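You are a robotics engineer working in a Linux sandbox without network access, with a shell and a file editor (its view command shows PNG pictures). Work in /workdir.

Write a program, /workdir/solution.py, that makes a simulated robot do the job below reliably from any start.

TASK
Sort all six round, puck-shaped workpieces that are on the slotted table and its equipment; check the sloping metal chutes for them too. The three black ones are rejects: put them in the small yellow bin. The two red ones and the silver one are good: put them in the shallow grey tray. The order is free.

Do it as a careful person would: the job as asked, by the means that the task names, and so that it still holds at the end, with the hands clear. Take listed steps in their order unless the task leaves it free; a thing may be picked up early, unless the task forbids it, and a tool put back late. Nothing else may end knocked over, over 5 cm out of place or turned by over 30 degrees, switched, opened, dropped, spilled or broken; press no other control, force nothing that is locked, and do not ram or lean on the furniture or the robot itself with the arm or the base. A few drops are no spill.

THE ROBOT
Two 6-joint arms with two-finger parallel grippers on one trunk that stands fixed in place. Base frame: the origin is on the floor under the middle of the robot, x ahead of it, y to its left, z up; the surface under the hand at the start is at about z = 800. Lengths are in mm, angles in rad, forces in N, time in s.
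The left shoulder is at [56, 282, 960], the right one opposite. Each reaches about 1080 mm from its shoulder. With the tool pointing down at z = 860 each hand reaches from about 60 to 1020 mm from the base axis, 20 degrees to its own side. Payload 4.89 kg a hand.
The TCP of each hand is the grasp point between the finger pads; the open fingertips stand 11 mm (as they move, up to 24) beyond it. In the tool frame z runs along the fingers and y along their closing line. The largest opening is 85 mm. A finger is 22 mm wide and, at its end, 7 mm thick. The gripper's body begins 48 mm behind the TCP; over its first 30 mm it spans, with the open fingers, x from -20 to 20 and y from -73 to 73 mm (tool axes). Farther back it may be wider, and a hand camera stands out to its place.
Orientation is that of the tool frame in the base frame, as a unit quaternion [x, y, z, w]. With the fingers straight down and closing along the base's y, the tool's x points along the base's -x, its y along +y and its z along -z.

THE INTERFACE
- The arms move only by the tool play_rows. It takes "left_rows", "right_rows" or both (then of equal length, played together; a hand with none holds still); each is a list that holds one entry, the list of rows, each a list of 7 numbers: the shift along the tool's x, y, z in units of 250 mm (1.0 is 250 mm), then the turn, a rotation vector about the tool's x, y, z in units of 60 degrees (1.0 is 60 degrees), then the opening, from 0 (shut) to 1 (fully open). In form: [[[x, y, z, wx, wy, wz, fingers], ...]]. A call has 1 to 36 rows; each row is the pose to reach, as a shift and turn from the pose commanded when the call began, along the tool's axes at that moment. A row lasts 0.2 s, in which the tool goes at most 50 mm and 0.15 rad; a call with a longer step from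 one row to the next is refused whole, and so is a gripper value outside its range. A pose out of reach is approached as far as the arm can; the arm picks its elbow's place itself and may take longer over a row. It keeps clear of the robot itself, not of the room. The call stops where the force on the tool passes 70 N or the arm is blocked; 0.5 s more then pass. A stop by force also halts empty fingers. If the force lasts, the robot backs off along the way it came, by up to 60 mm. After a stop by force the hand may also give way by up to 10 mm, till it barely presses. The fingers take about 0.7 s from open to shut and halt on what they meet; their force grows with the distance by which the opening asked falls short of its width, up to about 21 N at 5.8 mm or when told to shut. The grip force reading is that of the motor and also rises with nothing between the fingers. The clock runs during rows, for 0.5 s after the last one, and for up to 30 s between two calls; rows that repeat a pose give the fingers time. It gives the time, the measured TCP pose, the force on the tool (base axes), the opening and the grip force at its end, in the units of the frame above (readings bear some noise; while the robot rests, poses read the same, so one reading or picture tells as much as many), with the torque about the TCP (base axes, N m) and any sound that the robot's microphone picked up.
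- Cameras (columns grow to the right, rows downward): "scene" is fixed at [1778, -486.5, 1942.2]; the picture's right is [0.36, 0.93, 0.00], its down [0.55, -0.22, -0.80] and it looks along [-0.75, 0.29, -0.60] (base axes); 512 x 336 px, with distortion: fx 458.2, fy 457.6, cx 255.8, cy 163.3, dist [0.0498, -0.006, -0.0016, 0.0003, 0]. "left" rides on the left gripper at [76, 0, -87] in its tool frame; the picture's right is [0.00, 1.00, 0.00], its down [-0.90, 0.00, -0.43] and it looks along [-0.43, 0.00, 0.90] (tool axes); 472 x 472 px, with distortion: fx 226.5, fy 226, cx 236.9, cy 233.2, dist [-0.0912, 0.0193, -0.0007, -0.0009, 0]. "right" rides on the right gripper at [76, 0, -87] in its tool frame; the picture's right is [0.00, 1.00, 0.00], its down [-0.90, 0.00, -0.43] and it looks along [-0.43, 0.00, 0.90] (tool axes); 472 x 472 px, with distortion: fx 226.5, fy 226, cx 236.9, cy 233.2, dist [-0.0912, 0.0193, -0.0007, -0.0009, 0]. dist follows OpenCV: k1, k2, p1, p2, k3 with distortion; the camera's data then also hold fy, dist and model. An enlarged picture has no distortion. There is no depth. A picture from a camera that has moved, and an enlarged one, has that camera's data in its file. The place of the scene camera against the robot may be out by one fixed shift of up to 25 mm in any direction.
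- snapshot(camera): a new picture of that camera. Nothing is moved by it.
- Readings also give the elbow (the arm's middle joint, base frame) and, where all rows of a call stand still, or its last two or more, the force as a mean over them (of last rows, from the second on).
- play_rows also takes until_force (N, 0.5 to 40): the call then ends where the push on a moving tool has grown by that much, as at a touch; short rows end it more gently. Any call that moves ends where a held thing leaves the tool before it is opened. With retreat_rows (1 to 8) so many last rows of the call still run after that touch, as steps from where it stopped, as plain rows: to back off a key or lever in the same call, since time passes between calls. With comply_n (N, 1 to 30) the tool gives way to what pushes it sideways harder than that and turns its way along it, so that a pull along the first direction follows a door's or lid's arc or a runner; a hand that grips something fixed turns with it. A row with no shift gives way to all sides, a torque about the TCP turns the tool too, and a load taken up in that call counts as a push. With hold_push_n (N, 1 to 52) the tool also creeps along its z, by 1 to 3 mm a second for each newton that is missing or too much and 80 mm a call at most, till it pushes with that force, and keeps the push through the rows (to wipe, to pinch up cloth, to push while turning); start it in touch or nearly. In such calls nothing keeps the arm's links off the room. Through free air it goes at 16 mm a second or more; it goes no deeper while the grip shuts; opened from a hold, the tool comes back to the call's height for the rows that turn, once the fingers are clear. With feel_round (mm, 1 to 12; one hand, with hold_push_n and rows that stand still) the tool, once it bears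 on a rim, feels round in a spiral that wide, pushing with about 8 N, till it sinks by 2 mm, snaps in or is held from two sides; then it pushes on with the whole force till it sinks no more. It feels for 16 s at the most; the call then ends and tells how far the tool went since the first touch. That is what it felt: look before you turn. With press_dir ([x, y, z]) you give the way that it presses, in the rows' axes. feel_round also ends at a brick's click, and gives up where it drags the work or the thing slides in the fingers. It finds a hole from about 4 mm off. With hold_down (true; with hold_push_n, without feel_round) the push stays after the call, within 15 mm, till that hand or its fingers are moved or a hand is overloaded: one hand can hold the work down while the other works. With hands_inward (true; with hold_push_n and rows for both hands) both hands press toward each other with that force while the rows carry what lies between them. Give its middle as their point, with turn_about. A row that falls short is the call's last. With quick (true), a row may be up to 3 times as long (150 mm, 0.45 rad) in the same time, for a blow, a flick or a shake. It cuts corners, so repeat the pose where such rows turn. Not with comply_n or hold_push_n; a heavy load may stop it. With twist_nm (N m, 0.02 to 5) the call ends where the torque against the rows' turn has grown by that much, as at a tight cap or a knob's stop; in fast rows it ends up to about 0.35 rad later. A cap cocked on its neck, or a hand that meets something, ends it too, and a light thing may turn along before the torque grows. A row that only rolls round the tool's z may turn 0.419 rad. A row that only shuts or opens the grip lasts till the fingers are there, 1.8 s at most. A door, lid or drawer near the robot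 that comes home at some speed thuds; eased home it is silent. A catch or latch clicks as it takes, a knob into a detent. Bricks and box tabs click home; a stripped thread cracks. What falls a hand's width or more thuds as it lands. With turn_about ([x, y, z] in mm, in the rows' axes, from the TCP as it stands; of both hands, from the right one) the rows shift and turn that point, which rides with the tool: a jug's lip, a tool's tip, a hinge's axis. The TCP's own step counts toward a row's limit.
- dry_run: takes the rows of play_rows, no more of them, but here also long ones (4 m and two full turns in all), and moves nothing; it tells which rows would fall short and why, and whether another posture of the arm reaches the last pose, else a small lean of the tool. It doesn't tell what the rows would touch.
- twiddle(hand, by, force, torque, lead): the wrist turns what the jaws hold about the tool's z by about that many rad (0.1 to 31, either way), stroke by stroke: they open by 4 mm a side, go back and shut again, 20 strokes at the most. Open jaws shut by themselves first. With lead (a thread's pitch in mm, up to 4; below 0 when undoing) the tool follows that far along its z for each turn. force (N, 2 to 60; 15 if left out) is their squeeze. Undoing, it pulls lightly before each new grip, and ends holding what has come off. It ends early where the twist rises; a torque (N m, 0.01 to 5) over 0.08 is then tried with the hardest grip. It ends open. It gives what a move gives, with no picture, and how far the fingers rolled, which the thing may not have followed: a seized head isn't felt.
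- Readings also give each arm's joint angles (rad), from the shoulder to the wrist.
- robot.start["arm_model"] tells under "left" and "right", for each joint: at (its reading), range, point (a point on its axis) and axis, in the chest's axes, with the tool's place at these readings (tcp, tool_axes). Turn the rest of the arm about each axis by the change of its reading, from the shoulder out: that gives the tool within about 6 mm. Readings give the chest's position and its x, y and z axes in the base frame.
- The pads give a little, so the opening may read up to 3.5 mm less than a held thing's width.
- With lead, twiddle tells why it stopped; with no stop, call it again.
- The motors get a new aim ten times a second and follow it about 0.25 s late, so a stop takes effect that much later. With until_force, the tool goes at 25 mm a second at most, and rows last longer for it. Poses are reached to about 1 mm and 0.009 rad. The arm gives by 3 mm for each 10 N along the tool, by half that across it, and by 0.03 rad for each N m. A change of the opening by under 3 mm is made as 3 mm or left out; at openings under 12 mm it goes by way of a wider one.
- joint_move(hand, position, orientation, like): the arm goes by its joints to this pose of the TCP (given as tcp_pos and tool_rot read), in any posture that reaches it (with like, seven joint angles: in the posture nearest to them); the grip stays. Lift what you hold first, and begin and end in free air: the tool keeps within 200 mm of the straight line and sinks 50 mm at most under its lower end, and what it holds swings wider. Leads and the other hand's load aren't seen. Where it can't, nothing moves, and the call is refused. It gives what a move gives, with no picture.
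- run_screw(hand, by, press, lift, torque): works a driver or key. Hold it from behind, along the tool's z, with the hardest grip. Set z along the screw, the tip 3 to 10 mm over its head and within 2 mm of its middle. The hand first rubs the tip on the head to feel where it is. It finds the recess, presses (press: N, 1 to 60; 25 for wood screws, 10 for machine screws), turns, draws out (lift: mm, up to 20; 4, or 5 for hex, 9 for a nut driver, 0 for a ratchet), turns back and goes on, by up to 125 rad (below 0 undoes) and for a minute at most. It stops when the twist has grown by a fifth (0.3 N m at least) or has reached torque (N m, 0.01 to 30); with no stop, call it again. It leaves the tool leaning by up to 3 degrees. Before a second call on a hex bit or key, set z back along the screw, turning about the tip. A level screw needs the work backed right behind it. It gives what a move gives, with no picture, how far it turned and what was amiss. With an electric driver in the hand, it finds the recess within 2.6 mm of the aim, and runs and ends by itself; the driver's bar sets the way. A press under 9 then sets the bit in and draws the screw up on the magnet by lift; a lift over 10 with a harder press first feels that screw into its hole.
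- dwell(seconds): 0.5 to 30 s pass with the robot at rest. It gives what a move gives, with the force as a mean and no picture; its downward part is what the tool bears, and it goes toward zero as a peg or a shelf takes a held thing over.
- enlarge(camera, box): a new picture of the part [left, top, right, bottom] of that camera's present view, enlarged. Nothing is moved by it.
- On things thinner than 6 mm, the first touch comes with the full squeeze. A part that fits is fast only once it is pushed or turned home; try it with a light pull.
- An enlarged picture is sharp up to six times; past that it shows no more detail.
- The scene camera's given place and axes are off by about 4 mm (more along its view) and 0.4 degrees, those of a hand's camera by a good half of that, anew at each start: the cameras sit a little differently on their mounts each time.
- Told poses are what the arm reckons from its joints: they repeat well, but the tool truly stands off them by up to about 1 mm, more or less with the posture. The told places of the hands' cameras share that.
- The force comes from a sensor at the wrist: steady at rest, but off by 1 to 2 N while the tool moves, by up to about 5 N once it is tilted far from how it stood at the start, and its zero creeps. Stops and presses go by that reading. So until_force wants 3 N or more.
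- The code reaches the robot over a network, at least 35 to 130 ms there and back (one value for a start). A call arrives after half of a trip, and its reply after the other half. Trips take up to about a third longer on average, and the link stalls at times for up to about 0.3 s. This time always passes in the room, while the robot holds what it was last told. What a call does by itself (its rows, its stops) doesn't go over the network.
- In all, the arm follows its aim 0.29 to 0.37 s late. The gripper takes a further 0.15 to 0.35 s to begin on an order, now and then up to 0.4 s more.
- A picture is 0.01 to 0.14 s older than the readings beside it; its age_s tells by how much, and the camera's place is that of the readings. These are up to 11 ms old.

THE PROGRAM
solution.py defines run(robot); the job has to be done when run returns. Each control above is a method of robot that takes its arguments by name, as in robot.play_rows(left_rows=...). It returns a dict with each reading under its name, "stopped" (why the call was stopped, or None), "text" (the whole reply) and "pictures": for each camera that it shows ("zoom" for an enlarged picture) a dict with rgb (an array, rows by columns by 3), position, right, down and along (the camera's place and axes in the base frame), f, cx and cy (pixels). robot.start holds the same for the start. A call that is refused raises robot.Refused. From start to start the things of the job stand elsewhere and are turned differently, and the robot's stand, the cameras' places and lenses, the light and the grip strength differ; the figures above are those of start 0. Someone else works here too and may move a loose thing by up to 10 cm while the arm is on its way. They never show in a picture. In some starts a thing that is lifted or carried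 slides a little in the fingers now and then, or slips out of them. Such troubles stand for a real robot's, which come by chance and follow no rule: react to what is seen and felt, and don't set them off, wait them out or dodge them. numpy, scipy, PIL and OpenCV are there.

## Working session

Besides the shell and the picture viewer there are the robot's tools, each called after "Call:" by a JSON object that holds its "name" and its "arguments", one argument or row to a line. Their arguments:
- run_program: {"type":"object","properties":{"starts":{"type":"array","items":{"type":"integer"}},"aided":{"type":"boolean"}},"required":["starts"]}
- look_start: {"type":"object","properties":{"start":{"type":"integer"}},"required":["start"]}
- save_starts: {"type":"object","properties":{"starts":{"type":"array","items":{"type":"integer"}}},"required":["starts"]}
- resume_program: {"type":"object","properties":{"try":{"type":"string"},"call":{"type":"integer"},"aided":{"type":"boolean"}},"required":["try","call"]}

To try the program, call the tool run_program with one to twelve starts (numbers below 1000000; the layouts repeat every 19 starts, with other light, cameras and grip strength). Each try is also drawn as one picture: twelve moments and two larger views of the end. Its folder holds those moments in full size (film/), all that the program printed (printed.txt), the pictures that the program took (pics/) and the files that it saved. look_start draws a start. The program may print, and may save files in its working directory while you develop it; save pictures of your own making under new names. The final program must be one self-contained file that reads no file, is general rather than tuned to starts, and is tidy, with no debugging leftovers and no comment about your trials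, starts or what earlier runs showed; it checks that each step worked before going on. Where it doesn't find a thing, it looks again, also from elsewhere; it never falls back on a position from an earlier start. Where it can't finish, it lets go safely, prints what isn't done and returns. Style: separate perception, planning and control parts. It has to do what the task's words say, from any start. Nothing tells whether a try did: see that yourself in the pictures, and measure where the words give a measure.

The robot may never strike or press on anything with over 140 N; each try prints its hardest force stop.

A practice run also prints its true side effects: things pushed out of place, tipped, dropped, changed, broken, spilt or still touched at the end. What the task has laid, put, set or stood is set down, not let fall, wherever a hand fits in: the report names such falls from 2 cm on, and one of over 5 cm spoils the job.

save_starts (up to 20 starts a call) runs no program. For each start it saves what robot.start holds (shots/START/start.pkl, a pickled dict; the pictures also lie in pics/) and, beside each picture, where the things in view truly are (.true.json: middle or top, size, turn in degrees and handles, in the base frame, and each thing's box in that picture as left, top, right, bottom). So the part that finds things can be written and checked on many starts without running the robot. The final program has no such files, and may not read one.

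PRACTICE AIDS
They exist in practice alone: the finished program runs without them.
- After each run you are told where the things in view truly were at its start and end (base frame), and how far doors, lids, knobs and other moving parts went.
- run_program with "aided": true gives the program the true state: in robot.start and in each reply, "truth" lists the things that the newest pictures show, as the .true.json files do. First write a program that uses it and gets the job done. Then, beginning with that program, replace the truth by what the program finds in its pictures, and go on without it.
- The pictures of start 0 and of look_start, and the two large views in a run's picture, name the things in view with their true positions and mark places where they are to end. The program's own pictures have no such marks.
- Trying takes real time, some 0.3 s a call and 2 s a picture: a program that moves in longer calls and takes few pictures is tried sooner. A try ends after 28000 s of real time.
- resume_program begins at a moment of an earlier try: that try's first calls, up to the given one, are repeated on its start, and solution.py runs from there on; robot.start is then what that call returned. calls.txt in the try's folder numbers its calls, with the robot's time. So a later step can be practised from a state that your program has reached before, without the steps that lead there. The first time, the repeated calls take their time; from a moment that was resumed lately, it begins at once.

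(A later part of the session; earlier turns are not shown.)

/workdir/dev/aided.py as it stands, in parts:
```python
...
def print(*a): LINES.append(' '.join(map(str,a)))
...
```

```bash
cd /workdir; sed -n 62,104p runs/006_start11/lines.txt | cut -c1-210 | grep -v "hoverz\|closez"; echo; grep "snap" runs/006_start12/lines.txt | grep -v "\[\]" | sed -n 4,16p | cut -c1-150;  grep -n "449" runs/006_start12/lines.txt | tail -8 | cut -c1-250; for s in 21 5 7; do grep -A3 "left the tool" runs/006_start$s/lines.txt | grep snap | cut -c1-150; done
```

```text
   snap 25 placed [('black ', (372.0, -96.0, 815.0), 0, None)]
right -> [456.2 -88.  980.8] at [455.9 -87.9 980.5] w 85.1 F [0.1, -0.1, -0.4] t 62.2 []
right -> [501. 282. 961.] at [500.4 281.8 961.8] w 85.1 F [0.3, -0.7, -0.2] t 64.8 []
   snap 26 hover []
right -> [471.  282.  877.2] at [472.  281.8 877.8] w 60.4 F [0.3, -0.5, -0.1] t 66.2 []
   snap 28 close []
right -> [471.  282.  827.2] at [471.3 282.5 839.1] w 60.4 F [-0.7, -0.9, 1.2] t 69.0 ["stopped in row 6 (right hand): the force on the tool changed by as much as was asked; the commanded pose now lies on the r
right grip 0 0.0 35.1 F [-3.8, -2.9, 15.1] t 71.2
right -> [471.  282.  875.2] at [471.3 281.1 867.5] w 0.0 F [0.3, -0.2, -0.2] t 72.1 ['stopped in row 2 (right hand): the held thing left the tool; the commanded pose is now the measured one']
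   snap 30 lifted [('black ', (471.0, 293.0, 811.0), 0, None)]
right -> [471.3 281.1 960. ] at [471.1 281.3 959.7] w 85.1 F [0.3, -0.3, -0.5] t 74.0 []
right -> [501.3 281.1 961. ] at [501.3 281.  962. ] w 85.1 F [0.1, -0.1, -0.5] t 75.2 []
   snap 31 hover []
right -> [471.  293.  877.2] at [471.4 292.9 876.6] w 60.4 F [0.1, -0.1, -0.3] t 76.6 []
   snap 33 close []
right -> [471.  293.  827.2] at [471.8 292.9 838.8] w 60.4 F [-0.2, -0.1, 1.8] t 79.3 ["stopped in row 5 (right hand): the force on the tool changed by as much as was asked; the commanded pose now lies on the r
right grip 0 35.3 45.0 F [2.1, -35.1, 15.2] t 80.9
right -> [471.  293.  875.2] at [480.3 267.5 846.2] w 1.1 F [2.2, -14.1, 1.4] t 82.0 ['stops so far: 1, the hardest at 88 N', 'stopped in row 3 (right hand): the force on the tool passed its limit at 88 N (the 
   snap 35 lifted [('black ', (471.0, 255.0, 811.0), 0, None)]
right -> [480.3 267.5 960. ] at [477.7 270.2 959.8] w 85.1 F [-0.2, 0.0, -0.4] t 83.9 ['stops so far: 1, the hardest at 88 N']
right -> [505.5 282.  961. ] at [506.  282.2 960.5] w 85.1 F [-0.1, -0.1, -0.5] t 85.1 ['stops so far: 1, the hardest at 88 N']
   snap 36 hover []
right -> [471.  255.  877.2] at [470.7 255.2 877.5] w 60.0 F [0.4, 0.2, 0.0] t 86.7 ['stops so far: 1, the hardest at 88 N']
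   snap 38 close []
right -> [471.  255.  827.2] at [471.4 255.1 845.7] w 60.0 F [0.2, 0.2, 0.2] t 89.2 ['stops so far: 1, the hardest at 88 N', "stopped in row 6 (right hand): the force on the tool changed by as much as was asked
right grip 0 0.0 35.0 F [0.3, -0.4, 2.0] t 91.2
right -> [471.  255.  875.2] at [470.7 255.3 865.6] w 0.0 F [0.0, -0.5, -0.8] t 92.1 ['stops so far: 1, the hardest at 88 N', 'stopped in row 3 (right hand): the held thing left the tool; the commanded pose is 
   snap 40 lifted []
right -> [470.7 255.3 960. ] at [470.9 255.4 960.7] w 85.1 F [0.0, -0.2, -0.6] t 93.4 ['stops so far: 1, the hardest at 88 N']
right -> [500.7 255.3 961. ] at [500.3 254.6 960.5] w 85.1 F [0.1, -0.4, -0.8] t 94.7 ['stops so far: 1, the hardest at 88 N']
   snap 41 hover []
right -> [471.  255.  877.2] at [471.1 255.9 877. ] w 60.0 F [0.4, -0.2, 0.3] t 96.0 ['stops so far: 1, the hardest at 88 N']
   snap 43 close []
right -> [471.  255.  827.2] at [471.7 256.  845.9] w 60.0 F [0.8, 0.4, 1.4] t 98.5 ['stops so far: 1, the hardest at 88 N', "stopped in row 5 (right hand): the force on the tool changed by as much as was asked
right grip 0 0.0 34.6 F [0.1, -0.7, 0.8] t 100.3

   snap 14 hover [('black ', (709.0, -76.0, 811.0), 0, None)]
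   snap 18 lifted [('black ', (709.0, -76.0, 834.0), 1, None)]
   snap 19 lane [('black ', (708.0, -63.0, 811.0), 0, None)]
   snap 24 lifted [('black ', (708.0, -62.0, 833.0), 1, None)]
   snap 25 lane [('black ', (708.0, -6.0, 811.0), 0, None)]
   snap 30 lifted [('black ', (708.0, -6.0, 834.0), 0, None)]
   snap 31 lane [('black ', (707.0, 145.0, 865.0), 0, None)]
   snap 32 dest [('black ', (358.0, -146.0, 861.0), 0, None)]
   snap 33 above [('black ', (288.0, -220.0, 859.0), 0, None)]
   snap 34 placed [('black ', (289.0, -220.0, 815.0), 0, None)]
   snap 39 lifted [('black ', (822.0, -263.0, 870.0), 30, None)]
   snap 40 lane [('black ', (823.0, -123.0, 864.0), 1, None)]
   snap 41 dest [('black ', (357.0, -143.0, 859.0), 0, None)]
201:left -> [ 449.  -199.   826.7] at [ 486.4 -191.   926.6] w 60.0 F [0.5, 0.0, -0.3] t 192.8 []
203:left -> [ 449.  -199.   875.2] at [ 486.4 -191.   926.6] w 0.0 F [0.7, 0.3, -0.4] t 195.1 []
209:left -> [ 449.  -199.   876.7] at [ 490.7 -194.3  927.9] w 60.0 F [0.7, -0.4, -0.4] t 198.5 []
212:left -> [ 449.  -199.   826.7] at [ 490.7 -194.3  927. ] w 60.0 F [0.5, 0.1, 0.1] t 199.4 []
214:left -> [ 449.  -199.   875.2] at [ 490.7 -194.3  927.1] w 0.0 F [0.4, -0.2, 0.1] t 202.1 []
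220:left -> [ 449.  -199.   876.7] at [ 493.4 -195.7  928.4] w 60.4 F [-0.2, -0.2, 0.1] t 206.1 []
223:left -> [ 449.  -199.   826.7] at [ 493.4 -195.7  928.4] w 60.4 F [0.0, -0.1, 0.2] t 207.0 []
225:left -> [ 449.  -199.   875.2] at [ 493.5 -195.7  928.5] w 0.0 F [-0.1, 0.0, 0.3] t 209.4 []
   snap 13 lane [('black ', (820.0, -119.0, 836.0), 0, None)]
   snap 23 dest [('black ', (606.0, -46.0, 811.0), 0, None)]
   snap 36 lifted [('black ', (469.0, 48.0, 811.0), 0, None)]
   snap 14 hover [('black ', (664.0, -13.0, 811.0), 0, None)]
   snap 43 lifted [('red wo', (481.0, 165.0, 812.0), 0, None)]
```

```bash
cd /workdir; cat > dev/util.py <<'E'
import pickle,glob,numpy as np,cv2
def logs(pat='runs/00[456]*/log.pkl'):
    for f in sorted(glob.glob(pat)):
        yield f.split('/')[1],pickle.load(open(f,'rb'))
def project(p,P):
    d=np.asarray(P,float)-p['position']
    z=d@p['along']; x=(d@p['right'])/z; y=(d@p['down'])/z
    if 'dist' in p:
        k1,k2,p1,p2,_=p['dist']; r2=x*x+y*y; k=1+k1*r2+k2*r2*r2
        x,y=x*k+2*p1*x*y+p2*(r2+2*x*x),y*k+p1*(r2+2*y*y)+2*p2*x*y
    return np.stack([p['cx']+p['f']*x,p['cy']+p.get('fy',p['f'])*y],-1)
def rect(p,x0,x1,y0,y1,z,res=1.0):
    X,Y=np.meshgrid(np.arange(x0,x1,res),np.arange(y0,y1,res),indexing='ij')
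    uv=project(p,np.stack([X,Y,np.full_like(X,z)],-1)).astype(np.float32)
    return cv2.remap(p['rgb'],uv[...,0],uv[...,1],cv2.INTER_LINEAR)
def ray(p,u,v):
    x=(u-p['cx'])/p['f']; y=(v-p['cy'])/p.get('fy',p['f'])
    if 'dist' in p:
        x,y=cv2.undistortPoints(np.array([[[x,y]]],float),np.eye(3),np.array(p['dist'],float))[0,0]
    d=p['along']+x*p['right']+y*p['down']; return d/np.linalg.norm(d)
E
cat > dev/t1.py <<'E'
from util import *
tiles=[]
for name,log in logs():
    first=[tuple(t['centre']) for e in log[:8] for t in e['truth'] if 'workpiece' in t['name']]
    seen=set()
    for i,e in enumerate(log):
        if e['tag']=='hover':
            for t in e['truth']:
                c=t.get('centre')
                if 'workpiece' in t['name'] and min(np.linalg.norm(np.array(c)-f) for f in first)>4 and not 814<=c[2]<=818: seen.add((t['name'][:3],*c,t['tilt']))
    print(name,seen)
    e=log[0]; a=rect(e['pic'],130,660,-100,640,812,2)
    e=log[3]; b=rect(e['pic'],130,660,-440,300,812,2)
    tiles.append(np.hstack([b,a]))
tiles+=[np.zeros_like(tiles[0])]*(len(tiles)%2)
cv2.imwrite('dev/v1.png',np.vstack([np.hstack(tiles[i:i+2]) for i in range(0,len(tiles),2)])[...,::-1])
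E
PYTHONPATH=dev python3 dev/t1.py
```

```text
Traceback (most recent call last):
  File "/workdir/dev/t1.py", line 1, in <module>
    from util import *
  File "/workdir/dev/util.py", line 1, in <module>
    import pickle,glob,numpy as np,cv2
ModuleNotFoundError: No module named 'cv2'
```

View /workdir/dev/v1.png

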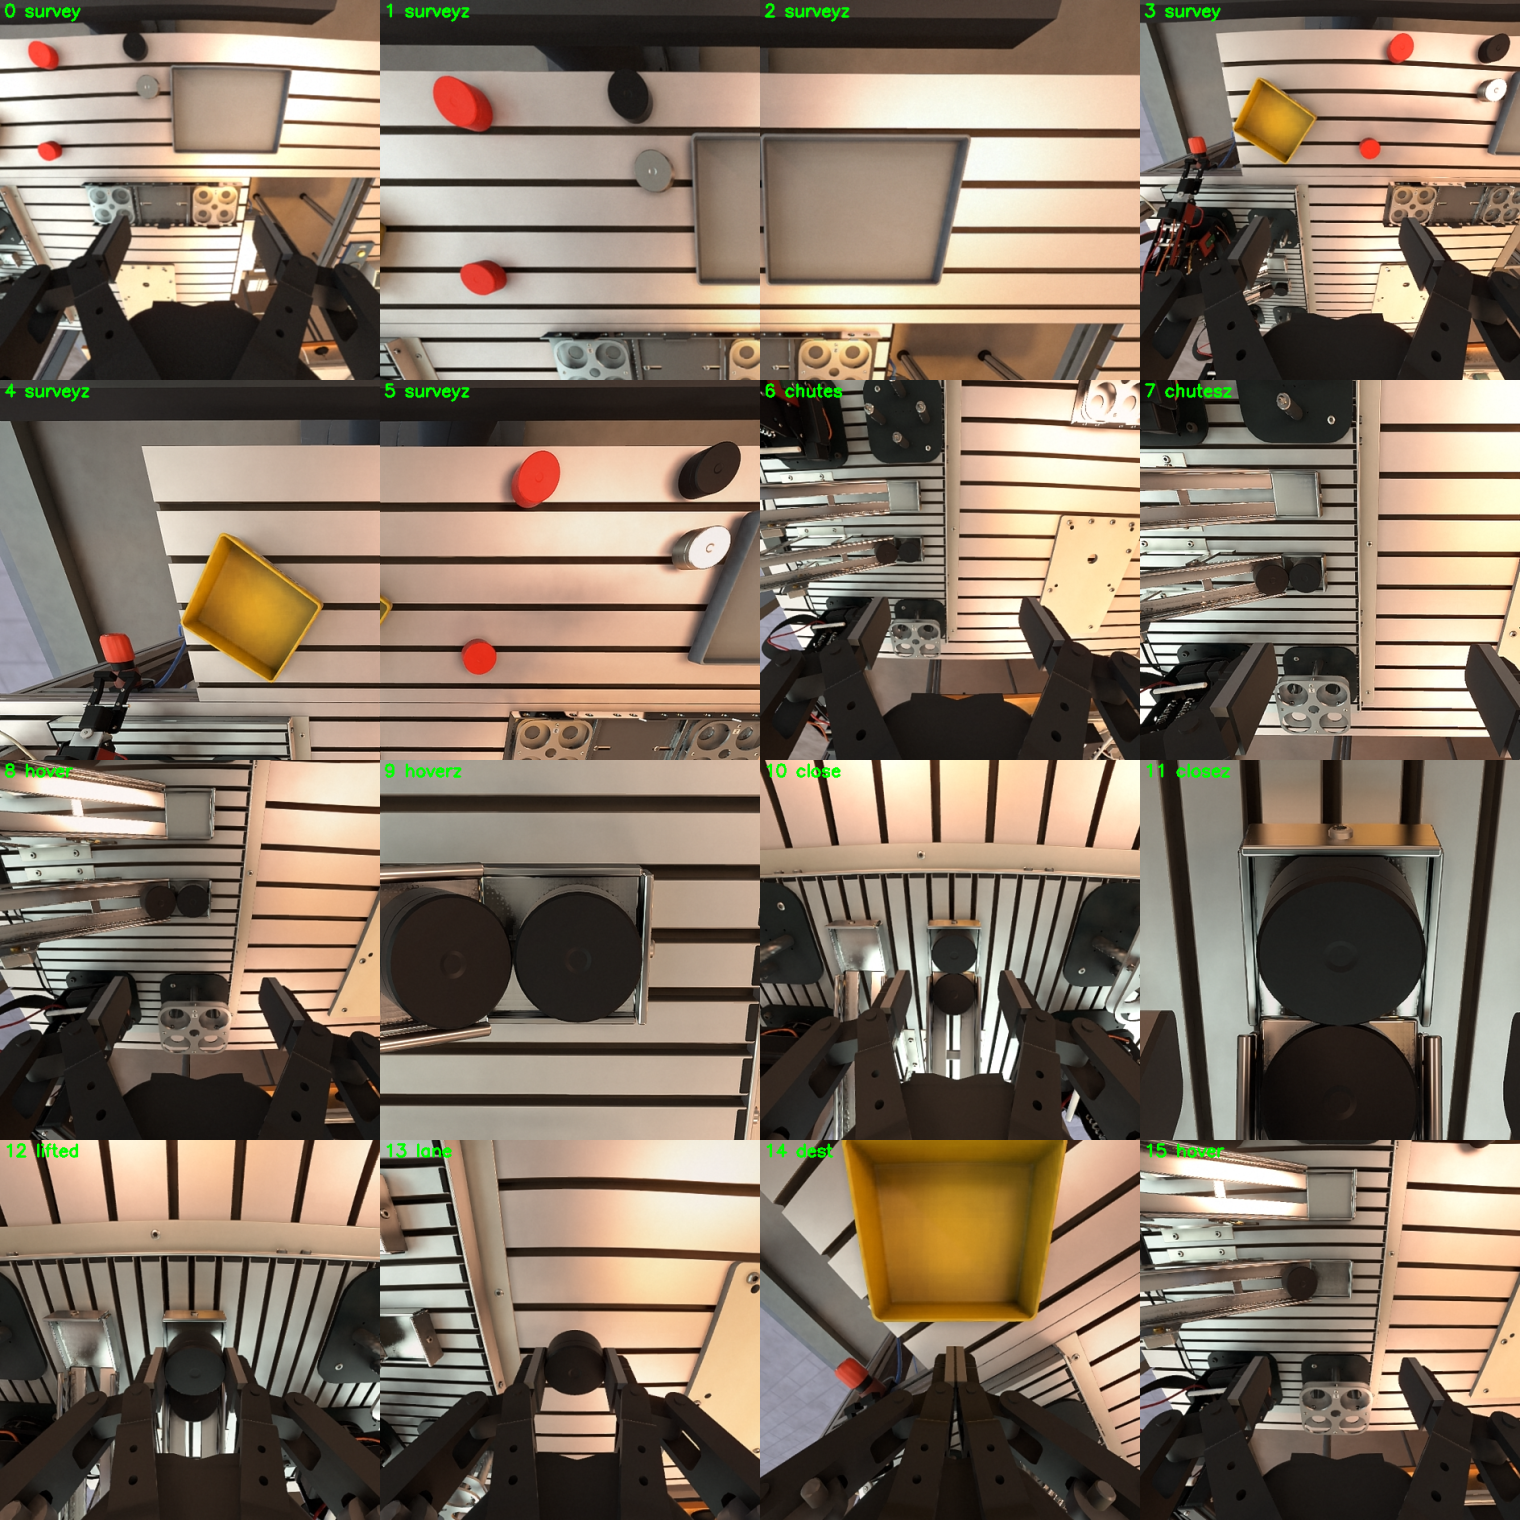

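```bash
cd /workdir; python3 dev/t1.py
```

```text
004_start0 {('bla', 644.0, -54.0, 811.0, 0)}
005_start1 set()
005_start3 set()
005_start4 set()
006_start11 {('bla', 471.0, 293.0, 811.0, 0), ('bla', 471.0, 255.0, 811.0, 0), ('bla', 471.0, 259.0, 811.0, 0)}
006_start12 {('bla', 708.0, -63.0, 811.0, 0), ('bla', 708.0, -6.0, 811.0, 0), ('bla', 709.0, -76.0, 811.0, 0)}
006_start13 set()
006_start17 {('bla', 425.0, 46.0, 811.0, 0)}
006_start21 {('bla', 820.0, -119.0, 836.0, 0)}
006_start5 {('bla', 606.0, -46.0, 811.0, 0)}
006_start7 {('bla', 664.0, -13.0, 811.0, 0)}
```

View /workdir/dev/v1.png

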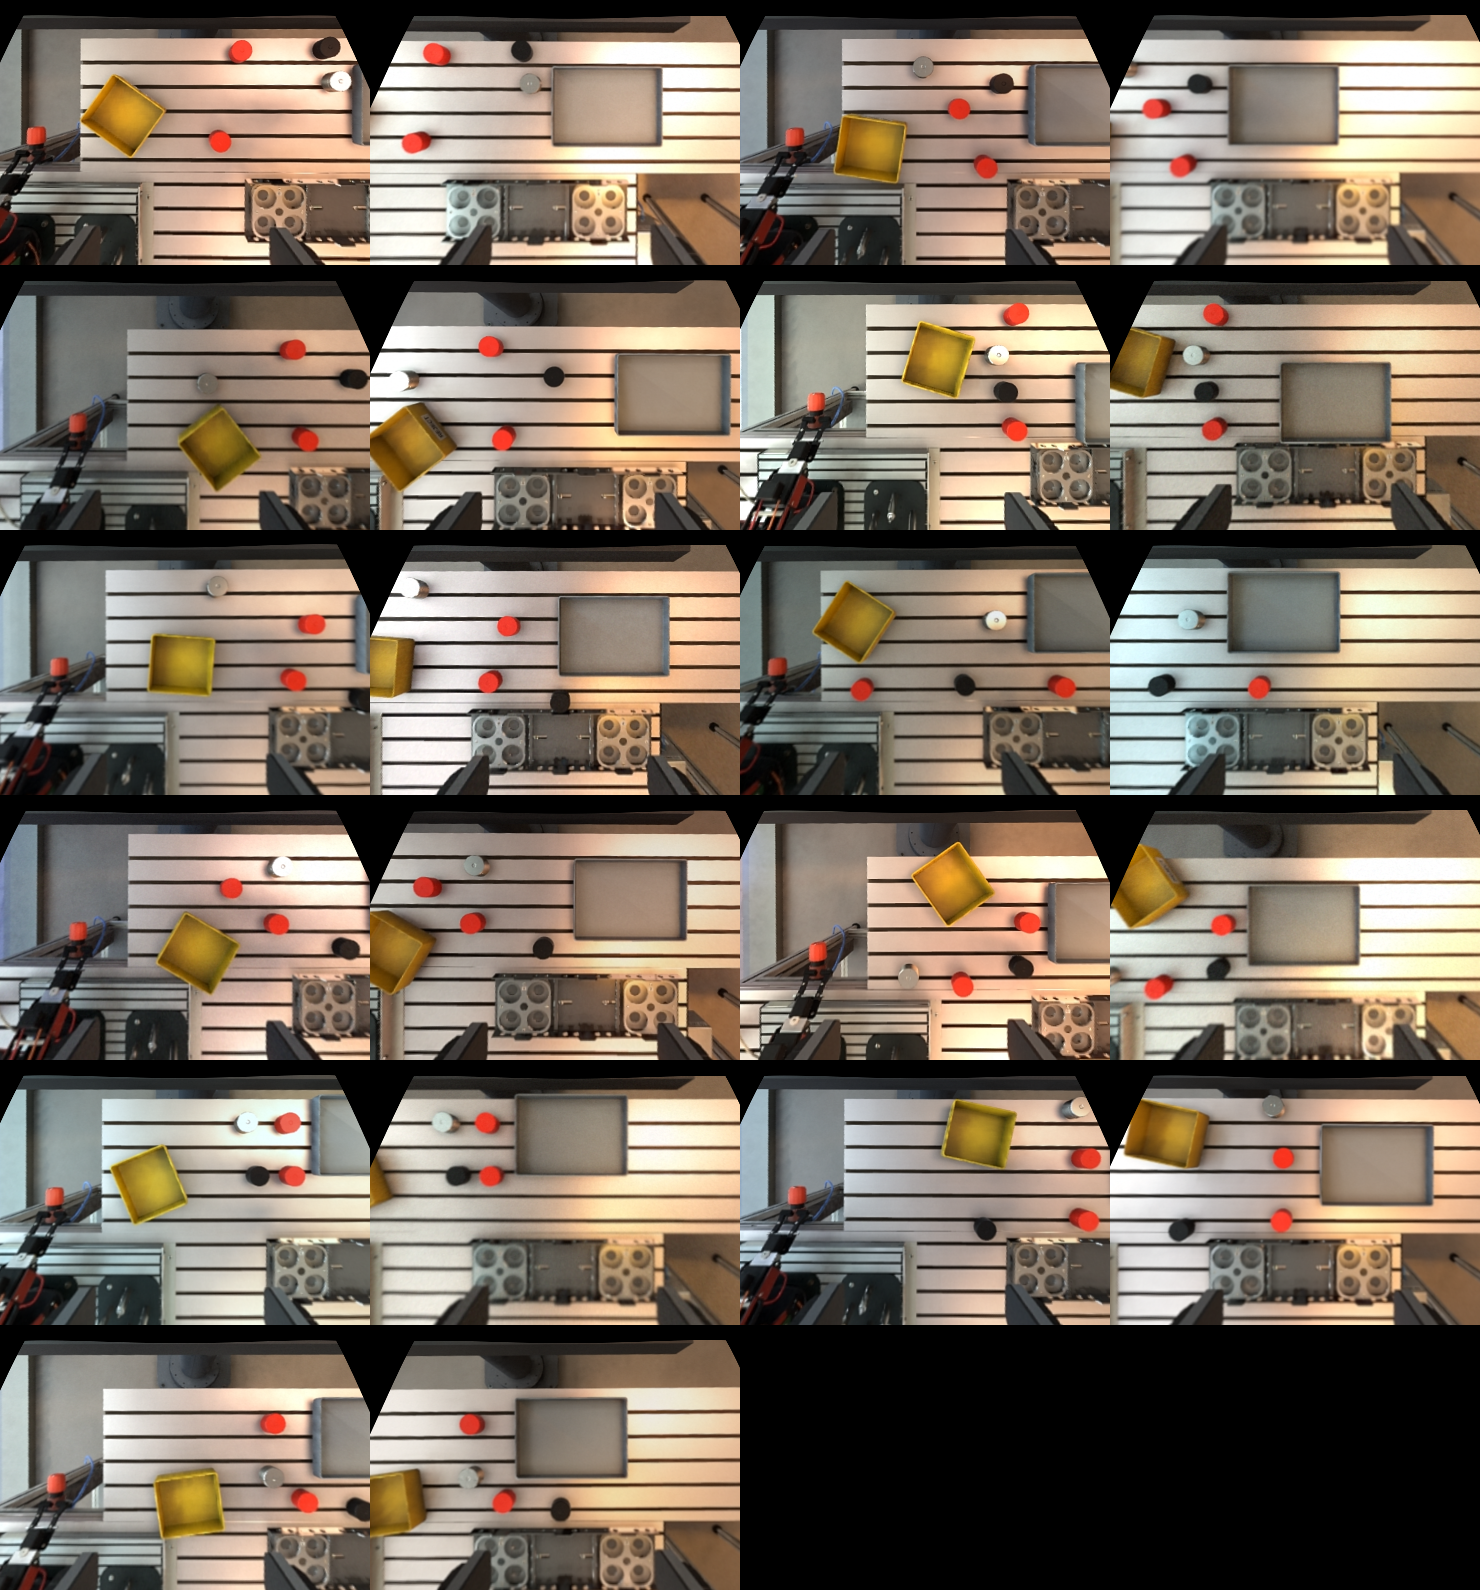

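```bash
cd /workdir; cat > dev/p_view.py <<'E'
from dataclasses import dataclass

import cv2
import numpy as np
from scipy import ndimage
from scipy.spatial.transform import Rotation

# Lengths are in mm and angles in rad, in the robot's base frame.
TABLE_Z = 800.0
UP = np.array([0.0, 0.0, 1.0])
PUCK_RADIUS = 20.0
PUCK_HEIGHT = {"black": 22.0, "red": 25.0, "silver": 25.0}


def unit(vectors):
    return vectors / np.maximum(np.linalg.norm(vectors, axis=-1, keepdims=True), 1e-9)


def heading(angle):
    return np.array([np.cos(angle), np.sin(angle)])


def tip_length(opening):
    """How far the fingertips stand beyond the TCP at an opening."""
    return float(np.interp(opening, [0, 20, 40, 60, 85], [24.0, 23.4, 21.2, 17.7, 11.0]))


def box_corners(x, y, z):
    return np.array([[a, b, c] for a in x for b in y for c in z], float)


# ======================================================================================
# Perception
# ======================================================================================

class View:
    """A picture with its camera model, and a mask of what the hand does not hide."""

    def __init__(self, picture, hand_parts=()):
        self.rgb = np.asarray(picture["rgb"], np.float32)
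        self.eye = np.array(picture["position"], float)
        self.axes = unit(np.array([picture["right"], picture["down"], picture["along"]], float))
        self.focal = np.array([picture["f"], picture.get("fy", picture["f"])])
        self.middle = np.array([picture["cx"], picture["cy"]])
        self.distortion = list(picture.get("dist", [0.0] * 5))
        self.clear = np.ones(self.rgb.shape[:2], np.float32)
        for corners in hand_parts:
            outline = cv2.convexHull(np.round(self.project(corners)).astype(np.int32))
            cv2.fillConvexPoly(self.clear, outline, 0.0)
        self._edge_fields = {}

    def project(self, points):
        local = (np.asarray(points, float) - self.eye) @ self.axes.T
        depth = np.maximum(local[..., 2], 1.0)
        x, y = local[..., 0] / depth, local[..., 1] / depth
        k1, k2, p1, p2, k3 = self.distortion
        r2 = np.minimum(x * x + y * y, 4.0)
        gain = 1 + r2 * (k1 + r2 * (k2 + r2 * k3))
        bent = np.stack([x * gain + 2 * p1 * x * y + p2 * (r2 + 2 * x * x),
                         y * gain + p1 * (r2 + 2 * y * y) + 2 * p2 * x * y], -1)
        return np.clip(self.middle + self.focal * bent, -2e4, 2e4)

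    def pixels_per_mm(self, point):
        return self.focal[0] / max((np.asarray(point) - self.eye) @ self.axes[2], 20.0)

    def sample(self, image, points):
        """Values of an image where base-frame points appear; zero outside the picture."""
        return sample_pixels(image, self.project(points))

    def edge_field(self, blur):
        """Edge directions as doubled-angle vectors of length 0 to 1, blurred by so many pixels."""
        blur = round(2 * blur) / 2
        if blur not in self._edge_fields:
            if blur == 0:
                self._edge_fields[0] = edge_directions(self.rgb) * self.clear[..., None]
            else:
                self._edge_fields[blur] = cv2.GaussianBlur(self.edge_field(0), (0, 0), blur)
        return self._edge_fields[blur]

    def edge_support(self, points, tangents, blur_mm=0.0):
        """How well picture edges run along the tangents at the points, and which are in sight."""
        pixels = self.project(points)
        along = unit(self.project(points + tangents) - pixels)
        blur = blur_mm * self.pixels_per_mm(points.reshape(-1, 3)[0])
        field = sample_pixels(self.edge_field(blur), pixels)
        support = (field[..., 0] * (along[..., 1] ** 2 - along[..., 0] ** 2)
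                   - field[..., 1] * 2 * along[..., 0] * along[..., 1])
        return support, sample_pixels(self.clear, pixels)


def sample_pixels(image, pixels):
    grid = pixels.reshape(-1, pixels.shape[-2], 2).astype(np.float32)
    values = cv2.remap(image, grid, None, cv2.INTER_LINEAR)
    return values.reshape(pixels.shape[:-1] + image.shape[2:])


def edge_directions(rgb):
    """Thinned edges, weighed against the picture's own grain rather than by contrast."""
    smooth = cv2.GaussianBlur(np.log(rgb + 20.0), (0, 0), 1.0)
    gx = cv2.Sobel(smooth, cv2.CV_32F, 1, 0) / 8
    gy = cv2.Sobel(smooth, cv2.CV_32F, 0, 1) / 8
    power = (gx * gx + gy * gy).mean(2)
    grain = max(0.008 ** 2, 12 * float(np.percentile(power, 30)))
    ridge = power / (cv2.dilate(power, np.ones((3, 3), np.uint8)) + 1e-12)
    doubled = np.stack([(gx * gx - gy * gy).mean(2), (2 * gx * gy).mean(2)], -1)
    return doubled * (ridge / (power + grain))[..., None]


def maximise(score, start, spread, rounds=14, count=240):
    """Cross-entropy search; score(poses, blur_mm) sharpens as the search narrows."""
    rng = np.random.default_rng(0)
    mean, cover = np.array(start, float), np.diag(np.square(spread))
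    for blur_mm in np.r_[np.geomspace(2.0, 0.4, rounds - 4), np.zeros(4)]:
        poses = rng.multivariate_normal(mean, cover, count, method="eigh")
        poses[0] = mean
        best = poses[np.argsort(-score(poses, blur_mm))[:count // 10]]
        cover = 0.7 * (best - mean).T @ (best - mean) / len(best) + 0.3 * cover
        mean = best.mean(0)
    return mean, float(score(mean[None], 0.0)[0])


@dataclass
class Puck:
    colour: str
    centre: np.ndarray
    axis: np.ndarray
    score: float = 0.0

    @property
    def height(self):
        return PUCK_HEIGHT[self.colour]

    @property
    def top(self):
        return self.centre + self.axis * self.height / 2

    @property
    def tilt(self):
        return float(np.arccos(min(1.0, abs(self.axis[2]))))

    @property
    def foot_z(self):
        return (self.centre[2] - self.height / 2 * np.cos(self.tilt)
                - PUCK_RADIUS * np.sin(self.tilt))


def puck_outline(centres, axes, colour, eye):
    """Points, tangents and weights along the visible edges of pucks in many trial poses."""
    half = PUCK_HEIGHT[colour] / 2 - 1.0
    centres, axes = centres[:, None], axes[:, None]
    sight = eye - centres
    rise = (sight * axes).sum(-1, keepdims=True)
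    toward = unit(sight - rise * axes + [1e-3, 1e-3, 0.0])
    across = np.cross(axes, toward)
    reach = np.maximum((sight * toward).sum(-1, keepdims=True), 1e-3)
    angles = np.linspace(0, 2 * np.pi, 48, endpoint=False)[:, None]
    radial = np.cos(angles) * toward + np.sin(angles) * across
    wall_seen = (reach * np.cos(angles) > PUCK_RADIUS)[..., 0]
    inner_weight = 1.0 if colour == "silver" else 0.3
    parts = []
    for side in (1, -1):
        face_seen = (side * rise > half)[..., 0]
        weight = (face_seen ^ wall_seen) + inner_weight * (face_seen & wall_seen)
        parts.append((centres + side * half * axes + PUCK_RADIUS * radial,
                      np.cross(axes, radial), weight))
        cosine = np.minimum(PUCK_RADIUS / reach, 1.0)
        flank = cosine * toward + side * np.sqrt(1 - cosine ** 2) * across
        line = centres + PUCK_RADIUS * flank + np.linspace(-0.85, 0.85, 7)[:, None] * half * axes
        length = np.linalg.norm(np.cross(unit(sight), axes), axis=-1) * (cosine[..., 0] < 1)
        parts.append((line, np.broadcast_to(axes, line.shape), np.repeat(length, 7, 1)))
    return [np.concatenate(part, 1) for part in zip(*parts)]


def puck_score(views, centres, axes, colour, blur_mm=0.0):
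    total = 0.0
    for view in views:
        points, tangents, weights = puck_outline(centres, axes, colour, view.eye)
        support, _ = view.edge_support(points, tangents, blur_mm)
        total = total + (support * weights).sum(1) / weights.sum(1)
    return total / len(views)


def fit_puck(views, guess, shift, rise, lean, **effort):
    """Fits the puck's outline to the views; shift, rise and lean are the doubts about the guess."""
    sight = unit(views[0].eye - guess.centre)
    frame = np.array([[1.0, 0.0, 0.0], [0.0, 1.0, 0.0], sight / max(sight[2], 0.3)])
    first = unit(np.cross(guess.axis, [0.6, 0.48, 0.64]))
    leans = np.array([first, np.cross(guess.axis, first)])

    def placed(poses):
        return guess.centre + poses[:, :3] @ frame, unit(guess.axis + poses[:, 3:] @ leans)

    pose, score = maximise(lambda poses, blur: puck_score(views, *placed(poses), guess.colour, blur),
                           np.zeros(5), [shift, shift, rise, lean, lean], **effort)
    (centre,), (axis,) = placed(pose[None])
    return Puck(guess.colour, centre, axis if axis[2] >= 0 else -axis, score)
E
cat > dev/t2.py <<'E'
from util import *
from p_view import *
import time,sys
rng=np.random.default_rng(1)
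for name,log in logs():
    out=[]
    for i,e in enumerate(log):
        if e['tag']=='closez':
            h=log[i-2]
            tt=[t for t in e['truth'] if 'workpiece' in t['name']]
            G=e['p']+e['R'][:,2]*66
            t=min(tt,key=lambda t:np.linalg.norm(np.array(t['centre'])-G))
            c=np.array(t['centre']); col=t['name'].split()[0]; tl=np.radians(t['tilt']); n=np.array([0,np.sin(tl),np.cos(tl)])
            if np.linalg.norm(c-G)>15: continue
            r=[]
            for vs in ([View(h['pic'])],[View(e['pic'])]):
                g=Puck(col,c+rng.normal(0,4,3),UP)
                t0=time.time()
                a=fit_puck(vs,g,5,10,1e-3); b=fit_puck(vs,Puck(col,g.centre,np.array([0,.5,.866])),5,10,0.1)
                p=a if a.score>b.score-0.03 else b
                err=(p.centre-c)@(h if not r else e)['R']
                r.append(f"[{err[0]:5.1f}{err[1]:5.1f}{err[2]:5.1f} t{np.degrees(p.tilt):3.0f} {a.score:.2f} {b.score:.2f}]")
            out.append(f"  {e['side'][0]} {col[:3]} {t['tilt']:2d} "+' '.join(r))
    print(name,round(time.time()-t0,2)); print('\n'.join(out[:3]+out[-3:]))
E
python3 dev/t2.py
```

```text
004_start0 0.43
  r bla  0 [ -0.2  2.7  3.2 t  0 0.50 0.43] [  0.2  2.2 -3.2 t  0 0.59 0.40]
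  r bla 30 [ -1.4  2.9 11.2 t  0 0.56 0.46] [ -2.5  2.6  3.2 t 39 0.32 0.42]
  r bla  0 [ -6.4 -4.8 -6.6 t  0 0.00 0.00] [  2.1  1.5 -3.2 t  0 0.81 0.47]
  l sil  0 [ -2.4 -0.4  2.8 t  0 0.75 0.67] [ -2.3  1.1  2.4 t  0 0.74 0.38]
  l red  0 [ -2.7 -0.4  4.1 t  0 0.79 0.59] [ -2.4  0.4  3.2 t  0 0.84 0.49]
  l red  0 [ -2.5 -0.2  3.9 t  0 0.85 0.78] [ -2.4  0.3  3.1 t  0 0.85 0.49]
005_start1 0.35
  r bla  0 [ -2.6 -1.5 -1.3 t 13 0.52 0.61] [ -0.0  1.6 -4.0 t  0 0.59 0.43]
  r bla 30 [  0.1 -1.2 -3.3 t 30 0.35 0.68] [ -0.1 -0.4 -2.9 t 30 0.23 0.63]
  r bla  0 [ -0.5  0.1 -3.6 t  0 0.80 0.51] [ -0.0  1.8 -3.8 t  0 0.80 0.50]
  l red  0 [ -1.0 -1.1  4.0 t  0 0.79 0.77] [ -1.2 -0.9  3.3 t  0 0.83 0.48]
  l red  0 [ -0.9 -1.4  4.5 t  0 0.81 0.77] [ -1.1 -0.9  3.2 t  0 0.85 0.54]
  l sil  0 [ -5.9 -1.4 13.5 t 14 0.71 0.79] [ -0.7 -0.9  2.2 t  0 0.69 0.36]
005_start3 0.37
  r bla  0 [ -1.2 -0.4  3.9 t  0 0.68 0.57] [ -2.7 -0.2  3.8 t  0 0.61 0.41]
  r bla 30 [ -1.1 -0.6  4.5 t 30 0.48 0.64] [ -1.5 -0.3  4.0 t 29 0.31 0.62]
  r bla  0 [ -1.7 -0.3  4.3 t  0 0.79 0.54] [ -1.8 -0.7  3.5 t  0 0.83 0.44]
  l red  0 [  0.5 -1.4 -2.9 t 10 0.76 0.80] [  2.3 -1.1 -5.2 t  0 0.79 0.49]
  l red  0 [  2.6 -1.3 -5.2 t  0 0.77 0.61] [  2.2 -1.0 -5.0 t  0 0.82 0.48]
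  l sil  0 [  2.5 -1.0 -5.8 t  0 0.77 0.39] [  2.4 -1.1 -5.7 t  0 0.72 0.41]
005_start4 0.34
  r bla  0 [ -2.0 -1.4  0.8 t 14 0.52 0.59] [ -1.0  0.6 -1.3 t  0 0.61 0.46]
  r bla 30 [  0.4 -0.7 -0.9 t 30 0.32 0.67] [ -2.3  0.6  2.2 t 34 0.19 0.23]
  r bla  0 [  0.1 -1.2 -1.6 t  0 0.74 0.68] [ -0.0 -0.7 -1.7 t  0 0.80 0.49]
  l red  0 [ -0.5 -0.0  4.8 t 10 0.75 0.81] [  1.4  1.0  2.8 t  0 0.75 0.45]
  l red  0 [  1.4  0.4  3.2 t  0 0.74 0.77] [  1.5  1.0  2.9 t  0 0.77 0.36]
  l sil  0 [  1.5  0.6  2.6 t  0 0.75 0.68] [  1.9  0.8  2.2 t  0 0.73 0.34]
006_start11 0.35
  r bla  0 [ -2.3  5.2  7.8 t  8 0.51 0.72] [  0.7  2.1  4.5 t  0 0.60 0.41]
  r bla 30 [ -0.8  5.6  5.2 t 30 0.48 0.69] [ -0.3  6.1  3.3 t 30 0.35 0.60]
  r bla  0 [  0.8  4.6  5.2 t  0 0.72 0.69] [  1.0  3.3  3.8 t  0 0.69 0.48]
  l red  0 [ -2.4 -1.9  3.7 t  0 0.85 0.75] [ -2.0 -1.4  2.7 t  0 0.78 0.47]
  l red  0 [ -2.0 -1.6  3.2 t  0 0.86 0.76] [ -2.1 -1.5  3.4 t  0 0.81 0.28]
  l sil  0 [ -1.8 -1.6  3.0 t  0 0.74 0.51] [ -1.8 -1.4  2.5 t  0 0.74 0.34]
006_start12 0.34
  r bla  0 [  0.3  1.9  5.2 t  0 0.60 0.63] [ -0.5  0.9  4.6 t  0 0.59 0.46]
  r bla  0 [ -0.0  1.7  4.8 t  0 0.40 0.27] [ -0.4  1.0  5.2 t  0 0.84 0.49]
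  r bla  0 [ -1.3  1.1  6.7 t  0 0.28 0.22] [ -0.5  1.2  5.1 t  0 0.81 0.42]
  r bla  0 [ -0.2  2.2  5.5 t  0 0.78 0.53] [ -0.6  1.6  4.6 t  0 0.80 0.41]
  l red  0 [  2.6 -0.9 -1.6 t  0 0.80 0.76] [  2.5 -1.0 -2.2 t  0 0.77 0.45]
  l sil  0 [  2.8 -1.0 -2.2 t  0 0.76 0.69] [  2.7 -0.8 -2.8 t  0 0.73 0.31]
006_start13 0.34
  r bla  0 [ -0.3  2.0  4.6 t  0 0.47 0.43] [  1.5  0.3 -1.1 t  0 0.58 0.43]
  r bla 30 [  1.5  2.2 -1.0 t 30 0.43 0.66] [  1.8  2.5 -2.2 t 30 0.28 0.61]
  r bla  0 [  1.3  2.6 -1.3 t  0 0.74 0.69] [  2.1  1.2 -1.7 t  0 0.79 0.51]
  l sil  0 [  0.9  0.6  0.3 t  0 0.63 0.65] [  1.4  0.5 -4.2 t  0 0.73 0.38]
  l red  0 [  1.1  1.0 -3.5 t  0 0.81 0.73] [  1.0  0.7 -3.6 t  0 0.84 0.47]
  l red  0 [  1.3  0.8 -3.3 t  0 0.85 0.73] [  1.1  0.5 -3.8 t  0 0.80 0.48]
006_start17 0.32
  r bla  0 [  3.6  2.0 -2.3 t  0 0.69 0.60] [  2.0  1.0 -2.0 t  0 0.53 0.46]
  r bla 30 [  3.3  1.1 -1.5 t 30 0.32 0.66] [  2.7  1.7 -1.5 t 29 0.32 0.64]
  r bla  0 [  3.5  0.9 -1.8 t  0 0.75 0.42] [  1.9  0.6 -2.2 t  0 0.72 0.53]
  l red  0 [  1.0 -1.2 -0.8 t  0 0.76 0.75] [  0.1 -1.7 -1.5 t  0 0.80 0.57]
  l red  0 [  0.7 -0.6 -1.0 t  0 0.79 0.73] [  0.2 -0.6 -1.7 t  0 0.85 0.49]
  l sil  0 [  0.8 -0.4 -2.2 t  0 0.70 0.69] [  0.5 -0.6 -2.7 t  0 0.67 0.26]
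006_start21 0.35
  r bla  0 [ -1.3 -0.6  1.6 t 15 0.54 0.66] [  0.7 -0.7 -1.6 t  0 0.60 0.43]
  r bla  0 [  1.3 -0.3 -0.5 t  0 0.75 0.59] [  0.2 -0.7 -1.6 t  0 0.76 0.47]
  r bla 30 [  1.3 -1.0 -0.9 t 30 0.48 0.69] [  1.6  0.3 -1.1 t 30 0.21 0.62]
  l red  0 [  0.6  1.3 -1.2 t  0 0.80 0.79] [ -0.1  2.2 -1.4 t  0 0.82 0.50]
  l red  0 [  0.3  1.5 -0.9 t  0 0.76 0.70] [  0.0  1.9 -1.6 t  0 0.83 0.58]
  l sil  0 [  0.5  1.5 -1.7 t  0 0.73 0.73] [  0.8  1.1 -2.5 t  0 0.75 0.39]
006_start5 0.34
  r bla  0 [ -0.7  0.9  4.8 t  8 0.47 0.67] [ -1.3  1.9  2.1 t  0 0.60 0.47]
  r bla 30 [  1.3  1.4  2.7 t 30 0.44 0.68] [  1.1  2.2  2.9 t 30 0.34 0.63]
  r bla  0 [  1.1  1.3  2.7 t  0 0.44 0.32] [  1.0  1.3  2.0 t  0 0.84 0.49]
  l red  0 [ -1.3 -1.6 -1.3 t  7 0.75 0.86] [  0.3 -1.4 -3.0 t  0 0.77 0.48]
  l red  0 [  0.4 -1.6 -2.4 t  0 0.79 0.77] [  0.4 -1.6 -3.0 t  0 0.79 0.51]
  l sil  0 [  0.5 -1.4 -3.8 t  0 0.73 0.75] [  0.5 -1.1 -3.9 t  0 0.76 0.19]
006_start7 0.46
  r bla  0 [ -1.3  0.3  2.4 t  8 0.48 0.65] [ -0.5  0.3 -0.6 t  0 0.60 0.43]
  r bla  0 [ -0.1  0.9 -0.1 t  0 0.71 0.50] [ -0.0  0.5 -0.9 t  0 0.86 0.37]
  r bla 30 [  0.3  1.4 -0.1 t 30 0.48 0.67] [  0.1  1.7 -1.1 t 30 0.33 0.66]
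  l red  0 [ -1.9  2.0  1.9 t  8 0.81 0.85] [ -0.2  2.1 -0.1 t  0 0.80 0.47]
  l red  0 [ -2.2  1.0  2.0 t 12 0.77 0.81] [ -0.2  1.7 -0.3 t  0 0.74 0.45]
  l sil  0 [  0.3  1.8 -1.2 t  0 0.74 0.69] [  0.1  1.8 -1.2 t  0 0.72 0.28]
```

```bash
cd /workdir; cat > dev/t3.py <<'E'
from util import *
from p_view import *
def pad_outline(w,hw=11,dz=0):
    tip=tip_length(w)+dz; P=[];T=[]
    for s in (1,-1):
        for x in (hw,-hw):
            for z in np.linspace(tip-32,tip-4,10): P.append([x,s*w/2,z]);T.append([0,0,1])
        for x in np.linspace(-8,8,10): P.append([x,s*w/2,tip]);T.append([1,0,0])
    return np.array(P,float),np.array(T,float)
D=[];ims=[]
for name,log in logs():
  for side in ('left','right'):
    errs=[]
    for i,e in enumerate(log):
        if e['tag']=='closez' and e['side']==side:
            tt=[t for t in e['truth'] if 'workpiece' in t['name']]
            G=e['p']+e['R'][:,2]*66
            t=min(tt,key=lambda t:np.linalg.norm(np.array(t['centre'])-G))
            c=np.array(t['centre']); col=t['name'].split()[0]
            if np.linalg.norm(c-G)>15 or c[2]>820: continue
            if col!='black': c[2]=812.5
            a=fit_puck([View(e['pic'])],Puck(col,c,UP),3,6,1e-3)
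            errs.append((a.centre-c)@e['R'])
    err=np.median(errs,0)
    res=[]
    for e in [e for e in log if e['side']==side and e['tag'] in('survey','placed')][:3]:
        v=View(e['pic']); P,T=pad_outline(e['w'])
        def sc(o,b):
            pts=e['p']+(P+o[:,None])@e['R'].T
            return v.edge_support(pts,np.broadcast_to(T@e['R'].T,pts.shape),b)[0].mean(1)
        o,s=maximise(sc,np.zeros(3),[2.5,2,3.5])
        res.append(o); 
        if len(res)==1 and len(ims)<4:
            im=cv2.resize(e['pic']['rgb'][255:345,90:385],None,fx=4,fy=4,interpolation=cv2.INTER_CUBIC)
            im=(255*(im/255.)**0.6).astype(np.uint8)
            for u in v.project(e['p']+(P+o)@e['R'].T): cv2.circle(im,(int((u[0]-90+.5)*4),int((u[1]-255+.5)*4)),1,(0,255,0),-1)
            ims.append(im)
    D.append(np.array(res)-err)
    print(name,side,err.round(1),(np.array(res)-err).round(1).tolist(),round(s,2))
D=np.concatenate(D); print(np.median(D,0),D.std(0))
cv2.imwrite('dev/v1.png',np.vstack(ims[:2])[...,::-1])
E
python3 dev/t3.py
```

```text
004_start0 left [-2.4  0.4  3.6] [[2.1, 0.0, -1.7], [2.6, 0.9, -1.4], [3.1, 0.8, -1.9]] 0.61
004_start0 right [ 2.   1.7 -3.2] [[-0.2, -0.1, -0.6], [-0.3, -0.3, 0.2], [-0.4, -0.3, -0.1]] 0.51
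005_start1 left [-1.1 -0.9  3.7] [[1.8, -0.5, -3.0], [2.5, -1.2, -1.1], [2.6, -1.4, -1.9]] 0.57
005_start1 right [-0.   1.8 -3.8] [[-0.2, -2.1, 0.0], [0.1, -1.7, 0.5], [-0.1, -2.0, 1.0]] 0.59
005_start3 left [ 2.3 -1.  -4.7] [[-0.2, -0.8, -0.8], [0.2, 0.1, 0.2], [0.7, 0.9, -1.4]] 0.63
005_start3 right [-1.8 -0.8  3.5] [[-0.3, 0.1, -0.7], [1.4, 0.0, -0.4], [1.8, -0.2, 0.2]] 0.48
005_start4 left [1.5 1.  3.3] [[0.7, -0.1, -1.7], [3.0, 0.5, -1.5], [2.9, 0.3, -1.4]] 0.6
005_start4 right [-0.  -0.7 -1.7] [[2.4, 0.2, -0.7], [3.4, 0.9, -0.6], [3.5, 0.6, -0.7]] 0.52
006_start11 left [-2.  -1.4  3.2] [[2.7, 0.0, -1.0], [1.0, -0.4, -0.7], [1.4, -0.3, 0.4]] 0.55
006_start11 right [0.9 4.1 3.7] [[0.3, -0.5, -1.5], [0.7, -0.7, -1.5], [0.5, -0.5, -1.7]] 0.59
006_start12 left [ 2.6 -0.9 -2. ] [[1.7, -0.1, -1.0], [-0.0, 1.0, -1.0], [-0.2, 0.8, -0.6]] 0.64
006_start12 right [-0.5  1.1  5. ] [[2.2, 0.5, -1.6], [1.7, 0.6, -1.1], [1.5, 0.9, -1.8]] 0.63
006_start13 left [ 1.1  0.5 -3.3] [[0.7, -0.5, -1.1], [1.6, 0.2, -1.0], [1.7, 0.5, -0.9]] 0.56
006_start13 right [ 2.1  1.2 -1.7] [[1.0, 0.7, -0.1], [2.2, -0.5, -0.4], [2.4, -0.2, -0.1]] 0.51
006_start17 left [ 0.2 -0.6 -1.2] [[1.3, -0.4, -2.1], [1.9, -0.5, -1.5], [2.2, -0.2, -2.1]] 0.58
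006_start17 right [ 2.4  0.6 -2.3] [[-0.5, 0.4, 0.2], [-1.0, 0.7, 0.2], [-1.0, 0.5, 0.3]] 0.61
006_start21 left [ 0.1  1.9 -1.2] [[3.0, -1.2, -2.2], [1.7, 0.5, -1.3], [1.9, 0.7, -2.0]] 0.7
006_start21 right [ 0.6 -0.8 -1.7] [[1.5, 0.1, -1.2], [0.8, -0.6, -1.0], [0.5, -0.1, -1.3]] 0.59
006_start5 left [ 0.4 -1.4 -2.5] [[0.7, 0.0, -2.9], [2.2, 2.0, -2.0], [2.5, 1.6, -1.6]] 0.57
006_start5 right [1.  1.9 2.2] [[1.4, -0.6, -1.4], [-0.5, -0.2, -1.5], [-0.1, -0.4, -0.9]] 0.57
006_start7 left [-0.1  1.8  0.3] [[3.0, -1.3, -0.4], [0.9, -0.2, -1.5], [1.0, -0.0, -1.3]] 0.63
006_start7 right [-0.   0.7 -1. ] [[2.3, 0.1, -0.7], [2.8, 0.5, -0.6], [2.4, 0.7, -0.4]] 0.47
[ 1.43434331 -0.01870626 -1.02955004] [1.17615625 0.7663355  0.8095989 ]
```

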